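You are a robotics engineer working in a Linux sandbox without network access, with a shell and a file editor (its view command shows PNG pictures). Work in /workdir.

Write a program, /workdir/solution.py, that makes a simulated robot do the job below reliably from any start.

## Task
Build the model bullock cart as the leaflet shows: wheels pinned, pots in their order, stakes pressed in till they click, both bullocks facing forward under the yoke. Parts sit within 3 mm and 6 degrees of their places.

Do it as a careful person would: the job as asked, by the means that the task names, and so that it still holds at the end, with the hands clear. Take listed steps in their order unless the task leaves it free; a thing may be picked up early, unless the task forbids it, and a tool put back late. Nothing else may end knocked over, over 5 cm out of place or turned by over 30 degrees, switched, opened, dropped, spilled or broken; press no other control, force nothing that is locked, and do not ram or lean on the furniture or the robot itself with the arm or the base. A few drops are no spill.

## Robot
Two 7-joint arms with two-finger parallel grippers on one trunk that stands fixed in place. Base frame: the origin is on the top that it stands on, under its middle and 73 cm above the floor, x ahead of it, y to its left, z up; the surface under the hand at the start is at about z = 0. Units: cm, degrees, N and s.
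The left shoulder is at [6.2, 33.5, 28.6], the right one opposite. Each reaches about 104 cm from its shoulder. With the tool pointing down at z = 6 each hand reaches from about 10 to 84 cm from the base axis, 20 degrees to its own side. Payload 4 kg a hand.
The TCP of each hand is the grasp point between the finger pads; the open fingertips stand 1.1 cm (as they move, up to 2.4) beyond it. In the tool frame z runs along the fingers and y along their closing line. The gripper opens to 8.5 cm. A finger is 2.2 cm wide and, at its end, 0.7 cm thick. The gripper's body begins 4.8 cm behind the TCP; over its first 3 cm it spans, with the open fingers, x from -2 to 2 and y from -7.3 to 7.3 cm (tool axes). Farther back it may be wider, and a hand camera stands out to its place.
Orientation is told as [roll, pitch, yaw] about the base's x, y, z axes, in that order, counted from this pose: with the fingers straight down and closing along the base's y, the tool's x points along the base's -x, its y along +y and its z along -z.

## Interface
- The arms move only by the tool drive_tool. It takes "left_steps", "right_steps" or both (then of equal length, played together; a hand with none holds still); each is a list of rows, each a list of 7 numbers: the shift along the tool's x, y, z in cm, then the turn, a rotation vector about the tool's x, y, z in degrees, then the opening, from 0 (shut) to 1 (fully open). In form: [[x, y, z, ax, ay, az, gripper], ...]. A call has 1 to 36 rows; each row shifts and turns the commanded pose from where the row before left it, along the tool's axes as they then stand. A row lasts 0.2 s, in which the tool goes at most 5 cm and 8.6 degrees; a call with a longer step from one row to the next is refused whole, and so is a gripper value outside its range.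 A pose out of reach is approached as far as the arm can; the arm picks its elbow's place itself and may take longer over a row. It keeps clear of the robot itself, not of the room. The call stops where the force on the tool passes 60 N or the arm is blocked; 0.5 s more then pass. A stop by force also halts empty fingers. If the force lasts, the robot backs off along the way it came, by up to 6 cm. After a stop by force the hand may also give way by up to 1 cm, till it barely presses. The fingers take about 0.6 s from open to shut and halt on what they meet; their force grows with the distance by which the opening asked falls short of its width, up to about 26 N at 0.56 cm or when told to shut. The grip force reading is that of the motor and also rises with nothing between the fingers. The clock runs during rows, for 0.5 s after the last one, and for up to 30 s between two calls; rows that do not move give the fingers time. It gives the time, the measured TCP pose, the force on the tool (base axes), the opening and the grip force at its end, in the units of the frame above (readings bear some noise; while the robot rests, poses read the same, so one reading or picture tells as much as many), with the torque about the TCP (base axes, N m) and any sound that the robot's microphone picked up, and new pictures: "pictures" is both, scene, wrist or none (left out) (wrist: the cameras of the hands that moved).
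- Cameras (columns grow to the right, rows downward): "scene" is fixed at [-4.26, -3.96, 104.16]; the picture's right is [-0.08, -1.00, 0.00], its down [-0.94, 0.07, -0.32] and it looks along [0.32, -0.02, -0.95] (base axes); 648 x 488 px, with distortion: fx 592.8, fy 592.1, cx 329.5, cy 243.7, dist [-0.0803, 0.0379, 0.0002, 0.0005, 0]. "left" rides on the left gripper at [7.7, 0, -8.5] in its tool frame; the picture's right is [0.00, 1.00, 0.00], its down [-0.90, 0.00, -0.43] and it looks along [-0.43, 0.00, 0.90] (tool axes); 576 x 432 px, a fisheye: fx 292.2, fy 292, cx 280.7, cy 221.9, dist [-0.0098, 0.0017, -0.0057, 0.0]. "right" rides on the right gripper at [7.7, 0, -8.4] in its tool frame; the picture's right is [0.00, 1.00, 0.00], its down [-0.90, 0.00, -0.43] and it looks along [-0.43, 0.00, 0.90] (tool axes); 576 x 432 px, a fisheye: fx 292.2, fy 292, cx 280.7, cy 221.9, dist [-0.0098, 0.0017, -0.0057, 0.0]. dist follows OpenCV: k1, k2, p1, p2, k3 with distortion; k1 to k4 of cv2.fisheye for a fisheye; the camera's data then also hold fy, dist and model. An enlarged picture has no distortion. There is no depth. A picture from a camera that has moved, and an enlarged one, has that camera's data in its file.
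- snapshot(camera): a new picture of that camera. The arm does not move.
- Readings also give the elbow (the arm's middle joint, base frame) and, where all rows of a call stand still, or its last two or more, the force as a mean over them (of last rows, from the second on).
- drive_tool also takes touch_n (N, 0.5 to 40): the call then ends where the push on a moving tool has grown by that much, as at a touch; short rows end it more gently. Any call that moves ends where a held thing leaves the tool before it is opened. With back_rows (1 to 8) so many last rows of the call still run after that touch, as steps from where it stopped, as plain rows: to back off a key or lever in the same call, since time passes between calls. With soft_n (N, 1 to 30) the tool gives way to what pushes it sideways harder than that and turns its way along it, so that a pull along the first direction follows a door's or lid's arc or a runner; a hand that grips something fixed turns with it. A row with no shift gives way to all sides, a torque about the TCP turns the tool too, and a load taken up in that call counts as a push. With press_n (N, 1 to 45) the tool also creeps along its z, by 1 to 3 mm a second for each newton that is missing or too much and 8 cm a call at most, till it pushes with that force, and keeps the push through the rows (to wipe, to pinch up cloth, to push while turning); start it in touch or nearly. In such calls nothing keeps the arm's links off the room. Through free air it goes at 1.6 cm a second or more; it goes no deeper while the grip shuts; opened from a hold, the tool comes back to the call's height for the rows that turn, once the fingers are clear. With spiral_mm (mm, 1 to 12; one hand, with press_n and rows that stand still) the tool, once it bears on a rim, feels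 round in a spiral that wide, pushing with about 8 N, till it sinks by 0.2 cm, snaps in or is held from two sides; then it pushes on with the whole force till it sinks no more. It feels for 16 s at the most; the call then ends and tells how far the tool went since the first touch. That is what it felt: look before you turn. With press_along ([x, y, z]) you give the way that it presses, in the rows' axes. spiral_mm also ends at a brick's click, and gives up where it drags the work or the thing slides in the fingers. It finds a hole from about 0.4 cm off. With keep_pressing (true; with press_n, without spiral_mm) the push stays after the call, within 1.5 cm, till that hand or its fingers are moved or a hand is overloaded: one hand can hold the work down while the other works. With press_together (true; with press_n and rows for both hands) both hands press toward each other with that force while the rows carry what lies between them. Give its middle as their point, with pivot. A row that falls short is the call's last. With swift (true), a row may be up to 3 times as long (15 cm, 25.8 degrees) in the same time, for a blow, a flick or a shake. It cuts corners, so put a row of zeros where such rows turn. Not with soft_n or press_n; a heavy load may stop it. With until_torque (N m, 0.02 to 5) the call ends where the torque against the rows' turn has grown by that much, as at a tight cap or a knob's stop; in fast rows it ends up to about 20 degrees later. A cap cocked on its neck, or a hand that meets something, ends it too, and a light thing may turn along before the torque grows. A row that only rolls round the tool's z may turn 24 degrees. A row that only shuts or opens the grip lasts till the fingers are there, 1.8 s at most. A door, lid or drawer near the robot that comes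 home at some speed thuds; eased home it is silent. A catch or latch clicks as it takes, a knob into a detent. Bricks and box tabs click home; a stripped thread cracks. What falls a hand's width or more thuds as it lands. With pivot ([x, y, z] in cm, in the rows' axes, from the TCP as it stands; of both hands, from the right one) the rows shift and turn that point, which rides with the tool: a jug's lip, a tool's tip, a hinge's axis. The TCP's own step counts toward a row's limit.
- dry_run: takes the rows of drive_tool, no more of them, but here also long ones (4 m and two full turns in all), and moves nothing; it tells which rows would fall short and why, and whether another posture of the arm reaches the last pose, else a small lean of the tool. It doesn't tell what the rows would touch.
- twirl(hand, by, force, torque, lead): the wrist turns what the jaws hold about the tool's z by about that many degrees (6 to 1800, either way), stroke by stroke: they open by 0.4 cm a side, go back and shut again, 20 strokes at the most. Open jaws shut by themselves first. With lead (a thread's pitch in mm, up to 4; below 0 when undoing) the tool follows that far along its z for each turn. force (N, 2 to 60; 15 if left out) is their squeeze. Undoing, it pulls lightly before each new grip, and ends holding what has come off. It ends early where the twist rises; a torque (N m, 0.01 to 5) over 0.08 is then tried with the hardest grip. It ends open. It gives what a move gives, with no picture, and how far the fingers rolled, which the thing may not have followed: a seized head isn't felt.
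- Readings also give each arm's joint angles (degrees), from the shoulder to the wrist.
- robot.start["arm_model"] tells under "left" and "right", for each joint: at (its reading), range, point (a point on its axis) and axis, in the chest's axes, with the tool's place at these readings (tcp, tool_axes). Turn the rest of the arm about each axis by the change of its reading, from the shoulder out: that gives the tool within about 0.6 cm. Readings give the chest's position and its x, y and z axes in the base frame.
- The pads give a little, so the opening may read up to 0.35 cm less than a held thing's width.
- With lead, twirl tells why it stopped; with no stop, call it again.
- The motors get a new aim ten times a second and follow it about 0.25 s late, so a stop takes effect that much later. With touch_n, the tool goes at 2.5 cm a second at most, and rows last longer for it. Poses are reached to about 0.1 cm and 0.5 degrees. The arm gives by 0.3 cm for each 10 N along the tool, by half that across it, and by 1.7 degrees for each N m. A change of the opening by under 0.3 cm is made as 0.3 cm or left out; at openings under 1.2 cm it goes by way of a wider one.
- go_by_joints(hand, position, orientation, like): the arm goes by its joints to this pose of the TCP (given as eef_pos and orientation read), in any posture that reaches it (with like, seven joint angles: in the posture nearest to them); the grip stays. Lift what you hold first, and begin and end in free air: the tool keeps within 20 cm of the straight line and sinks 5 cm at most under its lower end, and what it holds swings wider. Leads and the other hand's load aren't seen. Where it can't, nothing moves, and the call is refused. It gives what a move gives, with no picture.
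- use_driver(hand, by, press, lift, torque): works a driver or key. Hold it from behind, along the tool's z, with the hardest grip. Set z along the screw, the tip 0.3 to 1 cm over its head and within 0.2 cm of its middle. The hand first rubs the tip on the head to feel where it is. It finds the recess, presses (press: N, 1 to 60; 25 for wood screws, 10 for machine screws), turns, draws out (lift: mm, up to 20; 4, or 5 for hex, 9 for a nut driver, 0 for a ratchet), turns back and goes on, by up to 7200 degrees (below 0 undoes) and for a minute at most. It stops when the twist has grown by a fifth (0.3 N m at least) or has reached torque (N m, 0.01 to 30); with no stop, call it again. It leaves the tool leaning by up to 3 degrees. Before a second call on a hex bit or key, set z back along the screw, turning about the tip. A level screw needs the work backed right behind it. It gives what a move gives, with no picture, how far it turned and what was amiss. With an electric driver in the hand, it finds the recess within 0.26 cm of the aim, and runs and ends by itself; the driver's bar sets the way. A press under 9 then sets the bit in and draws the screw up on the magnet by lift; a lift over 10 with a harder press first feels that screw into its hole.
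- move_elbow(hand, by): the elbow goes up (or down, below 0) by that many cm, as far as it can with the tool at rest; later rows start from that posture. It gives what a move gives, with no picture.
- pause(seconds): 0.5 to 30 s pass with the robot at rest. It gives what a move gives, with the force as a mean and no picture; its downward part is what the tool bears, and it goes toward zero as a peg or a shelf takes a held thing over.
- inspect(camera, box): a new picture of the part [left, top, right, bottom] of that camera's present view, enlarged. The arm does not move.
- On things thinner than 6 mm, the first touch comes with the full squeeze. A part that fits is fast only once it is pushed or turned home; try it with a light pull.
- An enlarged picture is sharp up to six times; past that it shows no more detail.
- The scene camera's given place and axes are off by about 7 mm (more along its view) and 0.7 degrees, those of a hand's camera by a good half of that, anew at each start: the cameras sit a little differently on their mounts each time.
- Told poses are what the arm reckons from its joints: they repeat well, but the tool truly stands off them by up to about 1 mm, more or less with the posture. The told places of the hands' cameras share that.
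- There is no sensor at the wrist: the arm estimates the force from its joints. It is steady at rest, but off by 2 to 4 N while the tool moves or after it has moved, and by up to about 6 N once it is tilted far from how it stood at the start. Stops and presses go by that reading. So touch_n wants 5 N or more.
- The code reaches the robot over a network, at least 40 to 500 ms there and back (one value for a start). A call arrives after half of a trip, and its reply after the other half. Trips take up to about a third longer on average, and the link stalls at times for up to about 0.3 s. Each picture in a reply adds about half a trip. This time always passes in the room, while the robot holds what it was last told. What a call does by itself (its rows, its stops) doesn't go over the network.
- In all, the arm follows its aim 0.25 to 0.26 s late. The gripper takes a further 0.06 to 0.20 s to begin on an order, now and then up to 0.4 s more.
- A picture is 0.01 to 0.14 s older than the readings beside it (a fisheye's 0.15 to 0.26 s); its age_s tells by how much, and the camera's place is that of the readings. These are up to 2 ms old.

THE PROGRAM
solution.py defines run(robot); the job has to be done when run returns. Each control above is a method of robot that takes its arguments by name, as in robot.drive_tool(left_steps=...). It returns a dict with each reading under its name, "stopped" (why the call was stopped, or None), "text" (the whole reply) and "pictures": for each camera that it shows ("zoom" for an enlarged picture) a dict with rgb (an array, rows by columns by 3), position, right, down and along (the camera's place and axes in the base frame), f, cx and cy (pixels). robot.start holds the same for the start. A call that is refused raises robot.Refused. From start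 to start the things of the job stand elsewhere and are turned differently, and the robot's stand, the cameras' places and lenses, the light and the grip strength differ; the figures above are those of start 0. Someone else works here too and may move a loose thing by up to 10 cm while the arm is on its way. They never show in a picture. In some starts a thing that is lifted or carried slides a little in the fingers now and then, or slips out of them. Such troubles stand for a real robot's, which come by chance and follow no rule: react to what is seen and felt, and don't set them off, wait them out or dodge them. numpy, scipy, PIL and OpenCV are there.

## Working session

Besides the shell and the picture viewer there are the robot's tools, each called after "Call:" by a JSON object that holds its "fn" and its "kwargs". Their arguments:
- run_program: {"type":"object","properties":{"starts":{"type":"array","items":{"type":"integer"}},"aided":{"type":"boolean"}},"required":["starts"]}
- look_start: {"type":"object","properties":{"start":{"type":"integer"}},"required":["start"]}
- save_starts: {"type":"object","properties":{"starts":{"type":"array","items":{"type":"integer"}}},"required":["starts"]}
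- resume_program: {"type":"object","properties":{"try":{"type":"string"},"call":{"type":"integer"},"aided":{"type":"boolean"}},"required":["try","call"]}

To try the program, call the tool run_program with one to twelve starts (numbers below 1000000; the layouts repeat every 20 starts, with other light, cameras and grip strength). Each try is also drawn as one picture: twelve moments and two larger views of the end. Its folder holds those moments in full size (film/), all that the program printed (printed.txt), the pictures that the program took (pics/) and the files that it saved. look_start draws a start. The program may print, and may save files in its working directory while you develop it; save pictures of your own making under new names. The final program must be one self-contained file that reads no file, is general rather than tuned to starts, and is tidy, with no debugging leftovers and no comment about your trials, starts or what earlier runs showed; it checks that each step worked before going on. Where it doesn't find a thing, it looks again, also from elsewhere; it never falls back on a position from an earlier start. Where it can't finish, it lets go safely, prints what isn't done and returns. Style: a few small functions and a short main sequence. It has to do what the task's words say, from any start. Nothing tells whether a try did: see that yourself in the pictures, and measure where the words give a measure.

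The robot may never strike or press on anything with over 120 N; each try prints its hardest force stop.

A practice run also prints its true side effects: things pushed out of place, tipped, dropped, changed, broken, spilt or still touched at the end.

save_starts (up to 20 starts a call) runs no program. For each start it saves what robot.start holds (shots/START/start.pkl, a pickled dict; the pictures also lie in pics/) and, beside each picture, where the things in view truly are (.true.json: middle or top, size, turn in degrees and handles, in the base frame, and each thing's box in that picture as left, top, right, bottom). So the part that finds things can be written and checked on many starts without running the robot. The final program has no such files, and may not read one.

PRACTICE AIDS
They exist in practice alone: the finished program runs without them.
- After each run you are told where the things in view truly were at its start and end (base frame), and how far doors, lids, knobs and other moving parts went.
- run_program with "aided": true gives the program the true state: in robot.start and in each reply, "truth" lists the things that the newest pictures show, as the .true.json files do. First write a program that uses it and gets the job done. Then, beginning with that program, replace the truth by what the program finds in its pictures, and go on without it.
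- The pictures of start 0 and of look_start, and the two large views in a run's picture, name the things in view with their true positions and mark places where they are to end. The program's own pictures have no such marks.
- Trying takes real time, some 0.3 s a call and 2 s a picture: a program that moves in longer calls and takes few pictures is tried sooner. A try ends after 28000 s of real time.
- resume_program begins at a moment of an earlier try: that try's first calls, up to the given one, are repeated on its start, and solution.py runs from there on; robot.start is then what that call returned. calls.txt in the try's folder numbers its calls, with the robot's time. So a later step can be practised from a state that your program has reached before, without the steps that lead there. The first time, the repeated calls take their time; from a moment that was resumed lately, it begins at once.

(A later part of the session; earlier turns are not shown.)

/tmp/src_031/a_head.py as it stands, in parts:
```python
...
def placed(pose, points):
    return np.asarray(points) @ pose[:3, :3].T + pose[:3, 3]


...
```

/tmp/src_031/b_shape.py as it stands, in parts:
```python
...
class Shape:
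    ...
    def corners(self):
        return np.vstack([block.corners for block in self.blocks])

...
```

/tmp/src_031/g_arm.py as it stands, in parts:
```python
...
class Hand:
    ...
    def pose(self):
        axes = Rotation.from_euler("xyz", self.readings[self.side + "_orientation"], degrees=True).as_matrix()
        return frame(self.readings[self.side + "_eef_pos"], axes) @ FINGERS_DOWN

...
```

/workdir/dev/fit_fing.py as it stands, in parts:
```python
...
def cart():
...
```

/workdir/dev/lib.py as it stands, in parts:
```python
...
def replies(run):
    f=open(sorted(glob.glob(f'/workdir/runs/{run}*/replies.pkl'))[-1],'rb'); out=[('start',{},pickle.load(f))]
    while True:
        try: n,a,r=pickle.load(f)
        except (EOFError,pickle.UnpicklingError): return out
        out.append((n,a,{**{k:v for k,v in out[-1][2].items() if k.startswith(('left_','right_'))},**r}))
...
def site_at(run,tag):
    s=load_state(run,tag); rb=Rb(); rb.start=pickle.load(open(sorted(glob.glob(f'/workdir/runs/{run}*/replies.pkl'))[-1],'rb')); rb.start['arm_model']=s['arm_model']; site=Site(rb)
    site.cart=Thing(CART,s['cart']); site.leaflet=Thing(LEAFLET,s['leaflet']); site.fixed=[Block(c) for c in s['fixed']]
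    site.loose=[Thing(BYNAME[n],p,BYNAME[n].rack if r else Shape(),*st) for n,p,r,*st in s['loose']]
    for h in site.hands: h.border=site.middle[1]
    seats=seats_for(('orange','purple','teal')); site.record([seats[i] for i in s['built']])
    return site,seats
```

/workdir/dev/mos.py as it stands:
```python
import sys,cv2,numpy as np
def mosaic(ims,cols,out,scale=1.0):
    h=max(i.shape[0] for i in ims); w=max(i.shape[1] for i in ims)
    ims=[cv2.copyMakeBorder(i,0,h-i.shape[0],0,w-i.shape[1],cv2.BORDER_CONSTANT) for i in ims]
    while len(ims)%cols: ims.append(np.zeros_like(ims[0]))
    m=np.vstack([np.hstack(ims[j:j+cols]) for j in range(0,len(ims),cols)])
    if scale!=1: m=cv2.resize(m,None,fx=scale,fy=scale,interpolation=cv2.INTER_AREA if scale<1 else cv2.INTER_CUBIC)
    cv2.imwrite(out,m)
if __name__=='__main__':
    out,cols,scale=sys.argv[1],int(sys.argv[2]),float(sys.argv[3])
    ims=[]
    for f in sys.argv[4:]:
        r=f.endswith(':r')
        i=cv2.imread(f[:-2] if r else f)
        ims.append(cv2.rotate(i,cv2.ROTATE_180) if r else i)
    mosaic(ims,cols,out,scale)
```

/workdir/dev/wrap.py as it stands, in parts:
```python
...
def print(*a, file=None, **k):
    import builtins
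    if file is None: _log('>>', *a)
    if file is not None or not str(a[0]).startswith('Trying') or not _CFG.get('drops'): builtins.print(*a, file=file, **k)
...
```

Call:
{"fn": "run_program", "kwargs": {"starts": [81,84,86,87,90,92,93,97,98,99]}}

```text
start 81: the program ran to its end; ended at 936 s after 674 calls; force stops 0; side effects: none; picture: runs/033_start81/film.png
truly, at the start (base frame, cm): cart body middle [35.4, -4.0, 4.8], turned -83.0 degrees; cart wheel middle [23.8, 20.3, 5.1], turned 2.0 degrees; brass linchpin middle [28.4, 25.9, 2.2], turned 2.0 degrees; side rail middle [26.5, -42.3, 1.1], turned 3.0 degrees; toy bullock middle [24.6, -33.6, 5.1], turned 3.0 degrees; cart wheel middle [37.8, 20.7, 5.1], turned 2.0 degrees; brass linchpin middle [32.8, 26.0, 2.2], turned 2.0 degrees; side rail middle [26.2, -38.2, 1.1], turned 3.0 degrees; toy bullock middle [24.3, -28.4, 5.1], turned 3.0 degrees; orange pot middle [41.3, -28.4, 3.1], turned 3.0 degrees; purple pot middle [41.9, -40.7, 3.1], turned 3.0 degrees; teal pot middle [41.6, -34.5, 3.1], turned 3.0 degrees; red yoke middle [36.6, -32.3, 1.1], turned 3.0 degrees; yellow stake middle [19.5, 32.3, 3.5], turned 2.0 degrees; yellow stake middle [23.8, 32.5, 3.5], turned 2.0 degrees; yellow stake middle [28.2, 32.6, 3.5], turned 2.0 degrees
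truly, at the end (base frame, cm): cart body middle [35.5, -4.0, 4.8], turned -83.0 degrees; cart wheel middle [40.2, 5.1, 6.3], turned -84.0 degrees; brass linchpin middle [26.9, 3.6, 6.8], turned -171.0 degrees; side rail middle [31.3, 4.1, 12.3], turned 97.0 degrees; toy bullock middle [40.1, -11.0, 6.1], turned -83.0 degrees; cart wheel middle [28.8, 3.8, 6.3], turned -83.0 degrees; brass linchpin middle [42.1, 5.3, 6.8], turned 23.0 degrees; side rail middle [37.7, 4.7, 12.3], turned 97.0 degrees; toy bullock middle [32.6, -11.9, 6.1], turned -84.0 degrees; orange pot middle [34.0, 9.1, 10.2], turned 40.0 degrees; purple pot middle [34.5, 4.4, 10.2], turned 69.0 degrees; teal pot middle [35.0, -0.1, 10.2], turned 55.0 degrees; red yoke middle [36.6, -13.7, 8.7], turned 96.0 degrees; yellow stake middle [38.4, -1.1, 10.4], turned -7.0 degrees; yellow stake middle [37.7, 4.8, 10.4], turned -7.0 degrees; yellow stake middle [37.0, 10.8, 10.4], turned -21.0 degrees

start 84: the program ran to its end; ended at 959 s after 673 calls; force stops 0; side effects: none; picture: runs/033_start84/film.png
truly, at the start (base frame, cm): cart body middle [36.1, -14.9, 4.8], turned -94.0 degrees; cart wheel middle [29.8, 9.2, 5.1], turned 5.0 degrees; brass linchpin middle [34.0, 15.1, 2.2], turned 5.0 degrees; side rail middle [31.7, -54.5, 1.1], turned 5.0 degrees; toy bullock middle [29.5, -45.8, 5.1], turned 5.0 degrees; cart wheel middle [43.7, 10.5, 5.1], turned 5.0 degrees; brass linchpin middle [38.4, 15.5, 2.2], turned 5.0 degrees; side rail middle [31.4, -50.3, 1.1], turned 5.0 degrees; toy bullock middle [29.1, -40.7, 5.1], turned 5.0 degrees; orange pot middle [46.1, -40.0, 3.1], turned 5.0 degrees; purple pot middle [47.1, -52.4, 3.1], turned 5.0 degrees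; teal pot middle [46.6, -46.2, 3.1], turned 5.0 degrees; red yoke middle [41.5, -44.1, 1.1], turned 5.0 degrees; yellow stake middle [24.7, 21.0, 3.5], turned 5.0 degrees; yellow stake middle [29.0, 21.4, 3.5], turned 5.0 degrees; yellow stake middle [33.4, 21.8, 3.5], turned 5.0 degrees
truly, at the end (base frame, cm): cart body middle [36.1, -14.9, 4.8], turned -94.0 degrees; cart wheel middle [42.5, -6.8, 6.3], turned -94.0 degrees; brass linchpin middle [44.2, -6.9, 6.8], turned 32.0 degrees; side rail middle [33.4, -6.2, 12.3], turned 86.0 degrees; toy bullock middle [31.9, -22.2, 6.1], turned -94.0 degrees; cart wheel middle [30.9, -6.1, 6.3], turned -94.0 degrees; brass linchpin middle [29.0, -5.9, 6.8], turned 32.0 degrees; side rail middle [39.8, -6.6, 12.3], turned 87.0 degrees; toy bullock middle [39.5, -22.6, 6.1], turned -94.0 degrees; orange pot middle [36.9, -1.9, 10.2], turned 61.0 degrees; purple pot middle [36.7, -6.4, 10.2], turned 76.0 degrees; teal pot middle [36.3, -11.0, 10.2], turned 61.0 degrees; red yoke middle [35.6, -24.6, 8.7], turned 87.0 degrees; yellow stake middle [39.5, -12.6, 10.4], turned -12.0 degrees; yellow stake middle [39.8, -6.6, 10.4], turned -14.0 degrees; yellow stake middle [40.2, -0.6, 10.4], turned 33.0 degrees

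start 86: the program ran to its end; ended at 995 s after 682 calls; force stops 0; side effects: none; picture: runs/033_start86/film.png
truly, at the start (base frame, cm): cart body middle [37.1, -3.8, 4.8], turned -87.0 degrees; cart wheel middle [28.3, 20.7, 5.1], turned -1.0 degrees; brass linchpin middle [33.2, 26.1, 2.2], turned -1.0 degrees; side rail middle [31.2, -41.6, 1.1], turned -1.0 degrees; toy bullock middle [29.9, -32.8, 5.1], turned -1.0 degrees; cart wheel middle [42.2, 20.5, 5.1], turned -1.0 degrees; brass linchpin middle [37.5, 26.1, 2.2], turned -1.0 degrees; side rail middle [31.3, -37.4, 1.1], turned -1.0 degrees; toy bullock middle [30.0, -27.6, 5.1], turned -1.0 degrees; orange pot middle [46.9, -28.6, 3.1], turned -1.0 degrees; purple pot middle [46.7, -41.0, 3.1], turned -1.0 degrees; teal pot middle [46.8, -34.8, 3.1], turned -1.0 degrees; red yoke middle [41.9, -32.2, 1.1], turned -1.0 degrees; yellow stake middle [24.5, 33.0, 3.5], turned -1.0 degrees; yellow stake middle [28.9, 32.9, 3.5], turned -1.0 degrees; yellow stake middle [33.3, 32.8, 3.5], turned -1.0 degrees
truly, at the end (base frame, cm): cart body middle [37.1, -3.8, 4.8], turned -87.0 degrees; cart wheel middle [42.4, 5.0, 6.3], turned -87.0 degrees; brass linchpin middle [44.3, 5.1, 6.8], turned 14.0 degrees; side rail middle [33.4, 4.5, 12.3], turned 92.0 degrees; toy bullock middle [41.2, -11.1, 6.1], turned -88.0 degrees; cart wheel middle [31.0, 4.5, 6.3], turned -87.0 degrees; brass linchpin middle [29.0, 4.4, 6.8], turned -42.0 degrees; side rail middle [39.9, 5.0, 12.3], turned 92.0 degrees; toy bullock middle [33.6, -11.4, 6.1], turned -88.0 degrees; orange pot middle [36.4, 9.4, 10.2], turned 47.0 degrees; purple pot middle [36.7, 4.7, 10.2], turned 61.0 degrees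; teal pot middle [36.9, 0.1, 10.2], turned 48.0 degrees; red yoke middle [37.6, -13.5, 8.7], turned -87.0 degrees; yellow stake middle [40.1, -1.1, 10.4], turned 1.0 degrees; yellow stake middle [39.9, 4.9, 10.4], turned -43.0 degrees; yellow stake middle [39.6, 10.9, 10.4], turned 1.0 degrees

start 87: the program ran to its end; ended at 1037 s after 701 calls; force stops 0; side effects: none; picture: runs/033_start87/film.png
truly, at the start (base frame, cm): cart body middle [38.0, -13.0, 4.8], turned -90.0 degrees; cart wheel middle [27.6, 10.5, 5.1], turned -1.0 degrees; brass linchpin middle [32.4, 15.9, 2.2], turned -1.0 degrees; side rail middle [31.5, -54.5, 1.1], turned 7.0 degrees; toy bullock middle [29.0, -45.9, 5.1], turned 7.0 degrees; cart wheel middle [41.6, 10.2, 5.1], turned -1.0 degrees; brass linchpin middle [36.8, 15.8, 2.2], turned -1.0 degrees; side rail middle [31.0, -50.3, 1.1], turned 7.0 degrees; toy bullock middle [28.4, -40.7, 5.1], turned 7.0 degrees; orange pot middle [45.3, -39.5, 3.1], turned 7.0 degrees; purple pot middle [46.8, -51.9, 3.1], turned 7.0 degrees; teal pot middle [46.0, -45.7, 3.1], turned 7.0 degrees; red yoke middle [40.9, -43.8, 1.1], turned 7.0 degrees; yellow stake middle [23.8, 22.7, 3.5], turned -1.0 degrees; yellow stake middle [28.2, 22.7, 3.5], turned -1.0 degrees; yellow stake middle [32.6, 22.6, 3.5], turned -1.0 degrees
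truly, at the end (base frame, cm): cart body middle [38.0, -13.0, 4.8], turned -90.0 degrees; cart wheel middle [43.7, -4.5, 6.3], turned -90.0 degrees; brass linchpin middle [30.3, -4.6, 6.8], turned -167.0 degrees; side rail middle [34.8, -4.6, 12.3], turned 90.0 degrees; toy bullock middle [34.3, -20.6, 6.1], turned -90.0 degrees; cart wheel middle [32.3, -4.6, 6.3], turned -90.0 degrees; brass linchpin middle [45.6, -4.5, 6.8], turned 28.0 degrees; side rail middle [41.1, -4.6, 12.3], turned 90.0 degrees; toy bullock middle [41.9, -20.6, 6.1], turned -90.0 degrees; orange pot middle [38.0, 0.0, 10.2], turned 66.0 degrees; purple pot middle [38.0, -4.5, 10.2], turned 81.0 degrees; teal pot middle [38.0, -9.2, 10.2], turned 67.0 degrees; red yoke middle [38.1, -22.8, 8.7], turned 90.0 degrees; yellow stake middle [41.2, -10.5, 10.4], turned 14.0 degrees; yellow stake middle [41.2, -4.5, 10.4], turned -16.0 degrees; yellow stake middle [41.2, 1.5, 10.4], turned 43.0 degrees

start 90: the program ran to its end; ended at 1642 s after 934 calls; force stops 0; side effects: none; picture: runs/033_start90/film.png
truly, at the start (base frame, cm): cart body middle [37.6, -10.9, 4.8], turned -92.0 degrees; cart wheel middle [28.2, 15.3, 5.1], turned 0.0 degrees; brass linchpin middle [33.0, 20.8, 2.2], turned 0.0 degrees; side rail middle [30.5, -47.5, 1.1], turned 0.0 degrees; toy bullock middle [29.1, -38.6, 5.1], turned 0.0 degrees; cart wheel middle [42.2, 15.3, 5.1], turned 0.0 degrees; brass linchpin middle [37.4, 20.8, 2.2], turned 0.0 degrees; side rail middle [30.5, -43.3, 1.1], turned 0.0 degrees; toy bullock middle [29.1, -33.4, 5.1], turned 0.0 degrees; orange pot middle [46.1, -34.4, 3.1], turned 0.0 degrees; purple pot middle [46.0, -46.8, 3.1], turned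 0.0 degrees; teal pot middle [46.0, -40.6, 3.1], turned 0.0 degrees; red yoke middle [41.2, -38.0, 1.1], turned 0.0 degrees; yellow stake middle [24.2, 27.5, 3.5], turned 0.0 degrees; yellow stake middle [28.6, 27.5, 3.5], turned 0.0 degrees; yellow stake middle [33.0, 27.5, 3.5], turned 0.0 degrees
truly, at the end (base frame, cm): cart body middle [37.6, -10.9, 4.8], turned -92.0 degrees; cart wheel middle [43.6, -2.6, 6.3], turned -92.0 degrees; brass linchpin middle [45.5, -2.6, 6.8], turned 28.0 degrees; side rail middle [34.7, -2.2, 12.3], turned 88.0 degrees; toy bullock middle [33.6, -18.2, 6.1], turned -92.0 degrees; cart wheel middle [32.2, -2.2, 6.3], turned -92.0 degrees; brass linchpin middle [30.3, -2.1, 6.8], turned -31.0 degrees; side rail middle [41.0, -2.4, 12.3], turned 88.0 degrees; toy bullock middle [41.1, -18.5, 6.1], turned -92.0 degrees; orange pot middle [38.0, 2.3, 10.2], turned 43.0 degrees; purple pot middle [37.9, -2.4, 10.2], turned 58.0 degrees; teal pot middle [37.8, -7.0, 10.2], turned 57.0 degrees; red yoke middle [38.4, -28.8, 0.7], turned 43.0 degrees; yellow stake middle [40.9, -8.5, 10.4], turned 13.0 degrees; yellow stake middle [41.1, -2.5, 10.4], turned -46.0 degrees; yellow stake middle [41.3, 3.5, 10.4], turned 13.0 degrees
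Trying again: the yoke slipped from the right hand's grip.
Trying again: there was no way to take the yoke.
Trying again: there was no way to take the yoke.
Trying again: there was no way to take the yoke.
Trying again: there was no way to take the yoke.
Trying again: there was no way to take the yoke.
Trying again: there was no way to take the yoke.
Trying again: there was no way to take the yoke.
Not finished: there was no way to take the yoke. Not built in: yoke.

start 92: the program ran to its end; ended at 838 s after 657 calls; force stops 0; side effects: none; picture: runs/033_start92/film.png
truly, at the start (base frame, cm): cart body middle [32.6, -5.0, 4.8], turned -95.0 degrees; cart wheel middle [24.0, 18.5, 5.1], turned 0.0 degrees; brass linchpin middle [28.8, 24.0, 2.2], turned 0.0 degrees; side rail middle [26.8, -42.2, 1.1], turned 0.0 degrees; toy bullock middle [25.4, -33.4, 5.1], turned 0.0 degrees; cart wheel middle [38.0, 18.5, 5.1], turned 0.0 degrees; brass linchpin middle [33.2, 24.0, 2.2], turned 0.0 degrees; side rail middle [26.8, -38.0, 1.1], turned 0.0 degrees; toy bullock middle [25.4, -28.2, 5.1], turned 0.0 degrees; orange pot middle [42.3, -29.0, 3.1], turned 0.0 degrees; purple pot middle [42.3, -41.4, 3.1], turned 0.0 degrees; teal pot middle [42.3, -35.2, 3.1], turned 0.0 degrees; red yoke middle [37.4, -32.7, 1.1], turned 0.0 degrees; yellow stake middle [20.0, 30.7, 3.5], turned 0.0 degrees; yellow stake middle [24.4, 30.7, 3.5], turned 0.0 degrees; yellow stake middle [28.8, 30.7, 3.5], turned 0.0 degrees
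truly, at the end (base frame, cm): cart body middle [32.5, -5.0, 4.8], turned -95.0 degrees; cart wheel middle [39.0, 3.0, 6.3], turned -95.0 degrees; brass linchpin middle [40.9, 2.8, 6.8], turned 10.0 degrees; side rail middle [30.1, 3.7, 12.3], turned 85.0 degrees; toy bullock middle [35.6, -12.8, 6.1], turned -95.0 degrees; cart wheel middle [27.6, 4.0, 6.3], turned -95.0 degrees; brass linchpin middle [25.6, 4.2, 6.8], turned -66.0 degrees; side rail middle [36.4, 3.2, 12.3], turned 85.0 degrees; toy bullock middle [28.1, -12.2, 6.1], turned -96.0 degrees; orange pot middle [33.6, 8.0, 10.2], turned 55.0 degrees; purple pot middle [33.3, 3.5, 10.2], turned 69.0 degrees; teal pot middle [32.9, -1.2, 10.2], turned 55.0 degrees; red yoke middle [31.6, -14.7, 8.7], turned -95.0 degrees; yellow stake middle [36.0, -2.8, 10.4], turned -19.0 degrees; yellow stake middle [37.0, 9.2, 10.4], turned -20.0 degrees; yellow stake middle [29.6, -2.2, 10.4], turned 11.0 degrees

start 93: the program ran to its end; ended at 997 s after 708 calls; force stops 0; side effects: none; picture: runs/033_start93/film.png
truly, at the start (base frame, cm): cart body middle [30.0, -14.1, 4.8], turned -93.0 degrees; cart wheel middle [23.0, 9.5, 5.1], turned 2.0 degrees; brass linchpin middle [27.6, 15.1, 2.2], turned 2.0 degrees; side rail middle [26.8, -51.0, 1.1], turned 1.0 degrees; toy bullock middle [25.2, -42.2, 5.1], turned 1.0 degrees; cart wheel middle [37.0, 10.0, 5.1], turned 2.0 degrees; brass linchpin middle [32.0, 15.3, 2.2], turned 2.0 degrees; side rail middle [26.7, -46.8, 1.1], turned 1.0 degrees; toy bullock middle [25.1, -37.0, 5.1], turned 1.0 degrees; orange pot middle [42.1, -37.6, 3.1], turned 1.0 degrees; purple pot middle [42.3, -50.0, 3.1], turned 1.0 degrees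; teal pot middle [42.2, -43.8, 3.1], turned 1.0 degrees; red yoke middle [37.3, -41.4, 1.1], turned 1.0 degrees; yellow stake middle [18.5, 21.5, 3.5], turned 2.0 degrees; yellow stake middle [22.9, 21.7, 3.5], turned 2.0 degrees; yellow stake middle [27.3, 21.8, 3.5], turned 2.0 degrees
truly, at the end (base frame, cm): cart body middle [29.9, -14.1, 4.8], turned -93.0 degrees; cart wheel middle [36.2, -5.9, 6.3], turned -93.0 degrees; brass linchpin middle [22.8, -5.2, 6.8], turned -153.0 degrees; side rail middle [27.3, -5.4, 12.3], turned 87.0 degrees; toy bullock middle [25.6, -21.5, 6.1], turned -94.0 degrees; cart wheel middle [24.7, -5.3, 6.3], turned -93.0 degrees; brass linchpin middle [38.0, -6.0, 6.8], turned 28.0 degrees; side rail middle [33.5, -5.7, 12.3], turned 87.0 degrees; toy bullock middle [33.4, -21.8, 6.1], turned -93.0 degrees; orange pot middle [30.7, -1.1, 10.2], turned 58.0 degrees; purple pot middle [30.4, -5.6, 10.2], turned 74.0 degrees; teal pot middle [30.2, -10.2, 10.2], turned 58.0 degrees; red yoke middle [29.3, -23.9, 8.7], turned 87.0 degrees; yellow stake middle [33.3, -11.8, 10.4], turned 43.0 degrees; yellow stake middle [33.6, -5.8, 10.4], turned 11.0 degrees; yellow stake middle [33.9, 0.2, 10.4], turned -1.0 degrees

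start 97: the program ran to its end; ended at 896 s after 713 calls; force stops 0; side effects: none; picture: runs/033_start97/film.png
truly, at the start (base frame, cm): cart body middle [31.9, -5.5, 4.8], turned -92.0 degrees; cart wheel middle [23.7, 18.0, 5.1], turned 1.0 degrees; brass linchpin middle [28.4, 23.6, 2.2], turned 1.0 degrees; side rail middle [26.7, -42.6, 1.1], turned 2.0 degrees; toy bullock middle [24.9, -33.9, 5.1], turned 2.0 degrees; cart wheel middle [37.7, 18.3, 5.1], turned 1.0 degrees; brass linchpin middle [32.8, 23.7, 2.2], turned 1.0 degrees; side rail middle [26.5, -38.4, 1.1], turned 2.0 degrees; toy bullock middle [24.8, -28.7, 5.1], turned 2.0 degrees; orange pot middle [41.8, -29.0, 3.1], turned 2.0 degrees; purple pot middle [42.1, -41.4, 3.1], turned 2.0 degrees; teal pot middle [41.9, -35.2, 3.1], turned 2.0 degrees; red yoke middle [37.0, -32.8, 1.1], turned 2.0 degrees; yellow stake middle [19.5, 30.1, 3.5], turned 1.0 degrees; yellow stake middle [23.9, 30.2, 3.5], turned 1.0 degrees; yellow stake middle [28.3, 30.3, 3.5], turned 1.0 degrees
truly, at the end (base frame, cm): cart body middle [31.9, -5.5, 4.8], turned -92.0 degrees; cart wheel middle [37.9, 2.8, 6.3], turned -92.0 degrees; brass linchpin middle [39.9, 2.7, 6.8], turned 13.0 degrees; side rail middle [29.0, 3.1, 12.3], turned 88.0 degrees; toy bullock middle [35.3, -13.2, 6.1], turned -92.0 degrees; cart wheel middle [26.5, 3.2, 6.3], turned -92.0 degrees; brass linchpin middle [24.6, 3.3, 6.8], turned -62.0 degrees; side rail middle [35.3, 2.8, 12.3], turned 88.0 degrees; toy bullock middle [27.7, -12.9, 6.1], turned -92.0 degrees; orange pot middle [32.3, 7.7, 10.2], turned 60.0 degrees; purple pot middle [32.2, 3.0, 10.2], turned 74.0 degrees; teal pot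 middle [32.0, -1.5, 10.2], turned 60.0 degrees; red yoke middle [31.6, -15.2, 8.7], turned 88.0 degrees; yellow stake middle [35.2, -3.1, 10.4], turned -16.0 degrees; yellow stake middle [35.4, 2.9, 10.4], turned 13.0 degrees; yellow stake middle [35.6, 8.9, 10.4], turned -16.0 degrees

start 98: the program ran to its end; ended at 1399 s after 868 calls; force stops 0; side effects: none; picture: runs/033_start98/film.png
truly, at the start (base frame, cm): cart body middle [24.9, -15.9, 4.8], turned -87.0 degrees; cart wheel middle [19.6, 9.2, 5.1], turned 1.0 degrees; brass linchpin middle [24.4, 14.8, 2.2], turned 1.0 degrees; side rail middle [21.8, -52.2, 1.1], turned 0.0 degrees; toy bullock middle [20.4, -43.4, 5.1], turned 0.0 degrees; cart wheel middle [33.6, 9.3, 5.1], turned 1.0 degrees; brass linchpin middle [28.8, 14.8, 2.2], turned 1.0 degrees; side rail middle [21.8, -48.0, 1.1], turned 0.0 degrees; toy bullock middle [20.4, -38.2, 5.1], turned 0.0 degrees; orange pot middle [37.3, -39.0, 3.1], turned 0.0 degrees; purple pot middle [37.3, -51.4, 3.1], turned 0.0 degrees; teal pot middle [37.3, -45.2, 3.1], turned 0.0 degrees; red yoke middle [32.4, -42.7, 1.1], turned 0.0 degrees; yellow stake middle [15.5, 21.4, 3.5], turned 1.0 degrees; yellow stake middle [19.9, 21.4, 3.5], turned 1.0 degrees; yellow stake middle [24.3, 21.5, 3.5], turned 1.0 degrees
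truly, at the end (base frame, cm): cart body middle [24.9, -15.9, 4.8], turned -87.0 degrees; cart wheel middle [30.2, -7.1, 6.3], turned -87.0 degrees; brass linchpin middle [32.1, -7.0, 6.8], turned 32.0 degrees; side rail middle [21.1, -7.5, 12.3], turned 93.0 degrees; toy bullock middle [21.5, -23.6, 6.1], turned -87.0 degrees; cart wheel middle [18.7, -7.7, 6.3], turned -86.0 degrees; brass linchpin middle [16.8, -7.8, 6.8], turned -132.0 degrees; side rail middle [27.6, -7.2, 12.3], turned 93.0 degrees; toy bullock middle [29.1, -23.3, 6.1], turned -87.0 degrees; orange pot middle [24.2, -2.9, 10.2], turned 77.0 degrees; purple pot middle [24.5, -7.5, 10.2], turned 78.0 degrees; teal pot middle [24.6, -12.0, 10.2], turned 60.0 degrees; red yoke middle [25.5, -25.7, 8.7], turned 93.0 degrees; yellow stake middle [28.0, -13.2, 10.4], turned 19.0 degrees; yellow stake middle [27.6, -7.2, 10.4], turned 33.0 degrees; yellow stake middle [27.3, -1.2, 10.4], turned 3.0 degrees
Trying again: the wheel slipped from the left hand's grip.
Trying again: the rail slipped from the right hand's grip.

start 99: the program ran to its end; ended at 859 s after 693 calls; force stops 0; side effects: none; picture: runs/033_start99/film.png
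truly, at the start (base frame, cm): cart body middle [31.1, -4.7, 4.8], turned -92.0 degrees; cart wheel middle [24.8, 19.8, 5.1], turned 0.0 degrees; brass linchpin middle [29.6, 25.3, 2.2], turned 0.0 degrees; side rail middle [26.5, -41.6, 1.1], turned 2.0 degrees; toy bullock middle [24.8, -32.9, 5.1], turned 2.0 degrees; cart wheel middle [38.8, 19.8, 5.1], turned 0.0 degrees; brass linchpin middle [34.0, 25.3, 2.2], turned 0.0 degrees; side rail middle [26.4, -37.4, 1.1], turned 2.0 degrees; toy bullock middle [24.6, -27.7, 5.1], turned 2.0 degrees; orange pot middle [41.6, -27.9, 3.1], turned 2.0 degrees; purple pot middle [42.0, -40.3, 3.1], turned 2.0 degrees; teal pot middle [41.8, -34.1, 3.1], turned 2.0 degrees; red yoke middle [36.8, -31.8, 1.1], turned 2.0 degrees; yellow stake middle [20.8, 32.0, 3.5], turned 0.0 degrees; yellow stake middle [25.2, 32.0, 3.5], turned 0.0 degrees; yellow stake middle [29.6, 32.0, 3.5], turned 0.0 degrees
truly, at the end (base frame, cm): cart body middle [31.2, -4.7, 4.8], turned -93.0 degrees; cart wheel middle [37.3, 3.5, 6.3], turned -92.0 degrees; brass linchpin middle [39.1, 3.5, 6.8], turned -3.0 degrees; side rail middle [28.3, 4.0, 12.3], turned 88.0 degrees; toy bullock middle [34.6, -12.4, 6.1], turned -93.0 degrees; cart wheel middle [25.8, 4.1, 6.3], turned -93.0 degrees; brass linchpin middle [23.9, 4.1, 6.8], turned 86.0 degrees; side rail middle [34.7, 3.6, 12.3], turned 88.0 degrees; toy bullock middle [27.1, -12.1, 6.1], turned -92.0 degrees; orange pot middle [31.7, 8.4, 10.2], turned 45.0 degrees; purple pot middle [31.5, 3.8, 10.2], turned 70.0 degrees; teal pot middle [31.3, -0.8, 10.2], turned 59.0 degrees; red yoke middle [30.7, -14.4, 8.7], turned -92.0 degrees; yellow stake middle [34.5, -2.3, 10.4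], turned -12.0 degrees; yellow stake middle [35.0, 9.7, 10.4], turned -33.0 degrees; yellow stake middle [28.1, -2.1, 10.4], turned -123.0 degrees
```

```bash
cd /workdir; grep -n "!!\|find yoke\|_way\|== fill 17\|handover" runs/033_start90/log.txt | tail -42 | cut -c1-200; n=$(grep -n "yoke slipped" runs/033_start90/log.txt | head -1 | cut -d: -f1); sed -n "$((n-6)),$((n))p" runs/033_start90/log.txt | cut -c1-150; ls runs/033_start90/pics | tail -8
```

```text
1015:  direct_way 0.36 r w1.40 0.1s
1080:  direct_way 1.26 r w1.40 0.7s
1143:  direct_way 0.61 r w2.00 0.3s
1221:  direct_way 0.59 r w2.00 0.7s
1283:== fill 17 yoke [18.3  0.   8.1] call 597
1284:  direct_way 0.38 r w1.40 0.2s
1316:!! trouble 17 the yoke slipped from the right hand's grip call 610 ['insert', 'approach', '_hover', 'hover']
1372:== fill 17 yoke [18.3  0.   8.1] call 638
1388:  find yoke got [([38.6, -28.2, 0.7], [-0.01, -1.0, -0.0], np.int64(3))] marks [0.73, 0.57, 0.56, 0.56, 0.56, 0.55, 0.55, 0.46] 3.0s
1389:  direct_way none 1.4s
1390:  rescue_way none 35.8s
1391:!! trouble 17 there was no way to take the yoke call 653 ['fetch', 'choose']
1448:== fill 17 yoke [18.3  0.   8.1] call 682
1464:  find yoke got [([38.6, -28.2, 0.9], [-0.01, -0.99, 0.11], np.int64(3))] marks [0.63, 0.39, 0.37, 0.33, 0.33, 0.33, 0.32, 0.32] 3.1s
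1465:  direct_way none 1.4s
1466:  rescue_way none 35.2s
1473:!! trouble 17 there was no way to take the yoke call 703 ['fetch', 'choose']
1530:== fill 17 yoke [18.3  0.   8.1] call 732
1546:  find yoke got [([39.9, -28.1, 0.7], [-0.0, -1.0, 0.0], np.int64(3))] marks [0.53, 0.43, 0.43, 0.37, 0.34, 0.34, 0.33, 0.32] 3.0s
1547:  direct_way none 1.3s
1548:  rescue_way none 34.5s
1555:!! trouble 17 there was no way to take the yoke call 753 ['fetch', 'choose']
1612:== fill 17 yoke [18.3  0.   8.1] call 782
1628:  find yoke got [([38.4, -29.2, 0.7], [0.02, 1.0, -0.0], np.int64(3))] marks [0.57, 0.45, 0.4, 0.39, 0.39, 0.38, 0.38, 0.38] 3.1s
1629:  direct_way none 1.3s
1630:  rescue_way none 31.9s
1631:!! trouble 17 there was no way to take the yoke call 797 ['fetch', 'choose']
1688:== fill 17 yoke [18.3  0.   8.1] call 826
1704:  find yoke got [([38.5, -28.2, 0.7], [-0.02, -1.0, 0.0], np.int64(3))] marks [0.59, 0.52, 0.51, 0.5, 0.49, 0.48, 0.48, 0.48] 3.3s
1705:  direct_way none 1.4s
1706:  rescue_way none 35.4s
1707:!! trouble 17 there was no way to take the yoke call 841 ['fetch', 'choose']
1764:== fill 17 yoke [18.3  0.   8.1] call 870
1781:  find yoke got [([38.5, -29.2, 0.7], [0.01, 1.0, 0.0], np.int64(3))] marks [0.56, 0.39, 0.39, 0.39, 0.39, 0.39, 0.38, 0.38] 2.9s
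1782:  direct_way none 1.3s
1783:  rescue_way none 31.8s
1784:!! trouble 17 there was no way to take the yoke call 886 ['fetch', 'choose']
1841:== fill 17 yoke [18.3  0.   8.1] call 915
1857:  find yoke got [([38.5, -28.2, 0.7], [-0.02, -1.0, 0.0], np.int64(3))] marks [0.52, 0.48, 0.48, 0.37, 0.37, 0.37, 0.37, 0.36] 2.9s
1858:  direct_way none 1.3s
1859:  rescue_way none 32.8s
1860:!! trouble 17 there was no way to take the yoke call 930 ['fetch', 'choose']
  fit yoke mark 0.72 at [0.04 0.02 3.08] step [-0.05  0.02 -0.56  0.33  0.38 -0.05]
  fit yoke mark 0.75 at [0.06 0.02 3.06] step [-0.43  0.02  0.02  0.33  0.5  -0.05]
  fit yoke mark 0.72 at [0.05 0.02 3.08] step [ 0.36  0.02  0.03  0.33  0.43 -0.05]
   #608 r 1r  [ 41.19 -38.03   7.62] [ 0.   0.  89.6] F [-0.6 -0.8 -0.3] w 1.41 
   #609 move_elbow right 
   #610 r 18r  [ 39.1  -26.13  15.64] [ -0.1  -3.2 142.1] F [0.5 0.1 0.9] w 0.0 stopped in row 11 (right hand): the held thing left the tool heard: th
!! trouble 17 the yoke slipped from the right hand's grip call 610 ['insert', 'approach', '_hover', 'hover']
978_left.json
978_left.png
982_left.json
982_left.png
989_right.json
989_right.png
993_scene.json
993_scene.png
```

```bash
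cd /workdir; cat > /tmp/y.py <<'E'
exec(open('/workdir/dev/lib.py').read())
run='033_start90'; f=open(f'/workdir/runs/{run}/replies.pkl','rb'); pickle.load(f); ims=[]
for i in range(1,935):
    try: n,a,r=pickle.load(f)
    except EOFError: break
    if n=='snapshot' and (638<i<=653 or 915<i<=930) : ims.append(cv2.cvtColor(np.uint8(list(r['pictures'].values())[0]['rgb']),cv2.COLOR_RGB2BGR)); print(i)
ims=[cv2.resize(i,(512,384)) for i in ims[:6]]
cv2.imwrite('/workdir/v/pic.png',np.vstack([np.hstack(ims[:3]),np.hstack(ims[3:6])]))
site,seats=site_at(run,638)
print('cart',site.cart.pose[:3,3],site.cart.pose[:2,0])
for b in site.fixed[4:]: print(b.corners.min(0),b.corners.max(0))
print(placed(site.cart.pose,[(24.95,7.45,0),(24.95,-7.45,0)]))
E
python3 /tmp/y.py; sed -n 1464,1473p runs/033_start90/log.txt | cut -c1-160;  sed -n 1546,1555p runs/033_start90/log.txt | cut -c1-160
```

```text
643
647
653
920
924
930
cart [37.87 -2.34 -0.08] [-0.04 -1.  ]
[24.18 14.13 -0.01] [32.19 16.59  2.9 ]
[38.14 14.08 -0.01] [46.15 16.51  2.9 ]
[36.22 26.23 -0.01] [47.41 28.69  1.5 ]
[23.03 26.32 -0.01] [29.83 28.77  1.51]
[31.83 26.27 -0.01] [43.02 28.72  1.5 ]
[27.43 26.29 -0.01] [38.62 28.73  1.51]
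[23.03 26.32 -0.01] [34.23 28.77  1.51]
[40.62 26.23 -0.01] [47.41 28.67  1.5 ]
[31.92 19.64 -0.  ] [38.5  21.85  2.4 ]
[31.92 19.64 -0.  ] [38.5  21.85  2.4 ]
[ 21.09 -50.92  -0.01] [ 49.9  -50.29   1.61]
[ 21.07 -50.71   0.01] [ 21.65 -29.91   1.61]
[ 21.23 -30.52  -0.01] [ 50.03 -29.89   1.61]
[ 49.47 -50.9   -0.01] [ 50.05 -30.1    1.59]
[ 21.5  -50.5   -0.01] [ 49.63 -30.31   0.61]
[-20.   -74.41   0.  ] [120.   -64.41 100.  ]
[20.71 10.83 -0.01] [49.51 11.41  1.61]
[20.69 10.99  0.01] [21.23 31.79  1.61]
[20.81 31.23 -0.01] [49.61 31.81  1.61]
[49.09 10.85 -0.01] [49.63 31.65  1.59]
[21.11 11.25 -0.01] [49.21 31.39  0.61]
[-20.    45.32   0.  ] [120.    55.32 100.  ]
[[ 44.38 -27.55  -0.09]
 [ 29.49 -26.99  -0.11]]
  find yoke got [([38.6, -28.2, 0.9], [-0.01, -0.99, 0.11], np.int64(3))] marks [0.63, 0.39, 0.37, 0.33, 0.33, 0.33, 0.32, 0.32] 3.1s
  direct_way none 1.4s
  rescue_way none 35.2s
   #698 r 1r  [ 41.11 -26.65  17.93] [   0.    -0.3 -150. ] F [-1.2 -0.9  0.3] w 0.0 
   #699 r 1r  [ 41.11 -26.65  17.93] [   0.    -0.3 -150. ] F [-1.2 -0.9  0.4] w 0.0 
   #700 r 14r  [ 31.32 -28.71  12.98] [  0.    0.1 -89.9] F [-0.1 -0.4  0.3] w 0.0 
   #701 r 3r  [ 31.39 -28.63   5.41] [ -0.1   0.1 -90. ] F [ 0.5  0.3 -0.1] w 0.0 
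   #702 r 11r {'touch_n': 8} [ 33.47 -28.68   3.41] [ -0.1   0.1 -90. ] F [-0.6 -1.4 -0.2] w 0.0 
   #703 r 5r  [ 33.39 -28.69   5.5 ] [  0.    0.2 -90. ] F [-0.5  0.4  0.4] w 0.0 
!! trouble 17 there was no way to take the yoke call 703 ['fetch', 'choose']
  find yoke got [([39.9, -28.1, 0.7], [-0.0, -1.0, 0.0], np.int64(3))] marks [0.53, 0.43, 0.43, 0.37, 0.34, 0.34, 0.33, 0.32] 3.0s
  direct_way none 1.3s
  rescue_way none 34.5s
   #748 r 1r  [ 41.18 -26.74  18.01] [   0.1    0.  -150. ] F [ 0.7 -0.6  0.8] w 0.0 
   #749 r 1r  [ 41.18 -26.74  18.01] [   0.1    0.  -150. ] F [ 0.6 -0.6  0.8] w 0.0 
   #750 r 20r  [ 47.05 -28.66  13.03] [  0.2  -0.3 120. ] F [-0.4 -0.4  2. ] w 0.0 
   #751 r 3r  [ 47.08 -28.49   5.05] [  0.   -0.2 120.2] F [-0.3  0.5  0.3] w 0.0 
   #752 r 11r {'touch_n': 8} [ 45.09 -28.51   3.21] [  0.    0.3 120.2] F [ 0.5 -0.8  0. ] w 0.0 
   #753 r 5r  [ 45.03 -28.51   5.21] [  0.    0.3 120.2] F [-0.5  0.5 -0.4] w 0.0 
!! trouble 17 there was no way to take the yoke call 753 ['fetch', 'choose']
```

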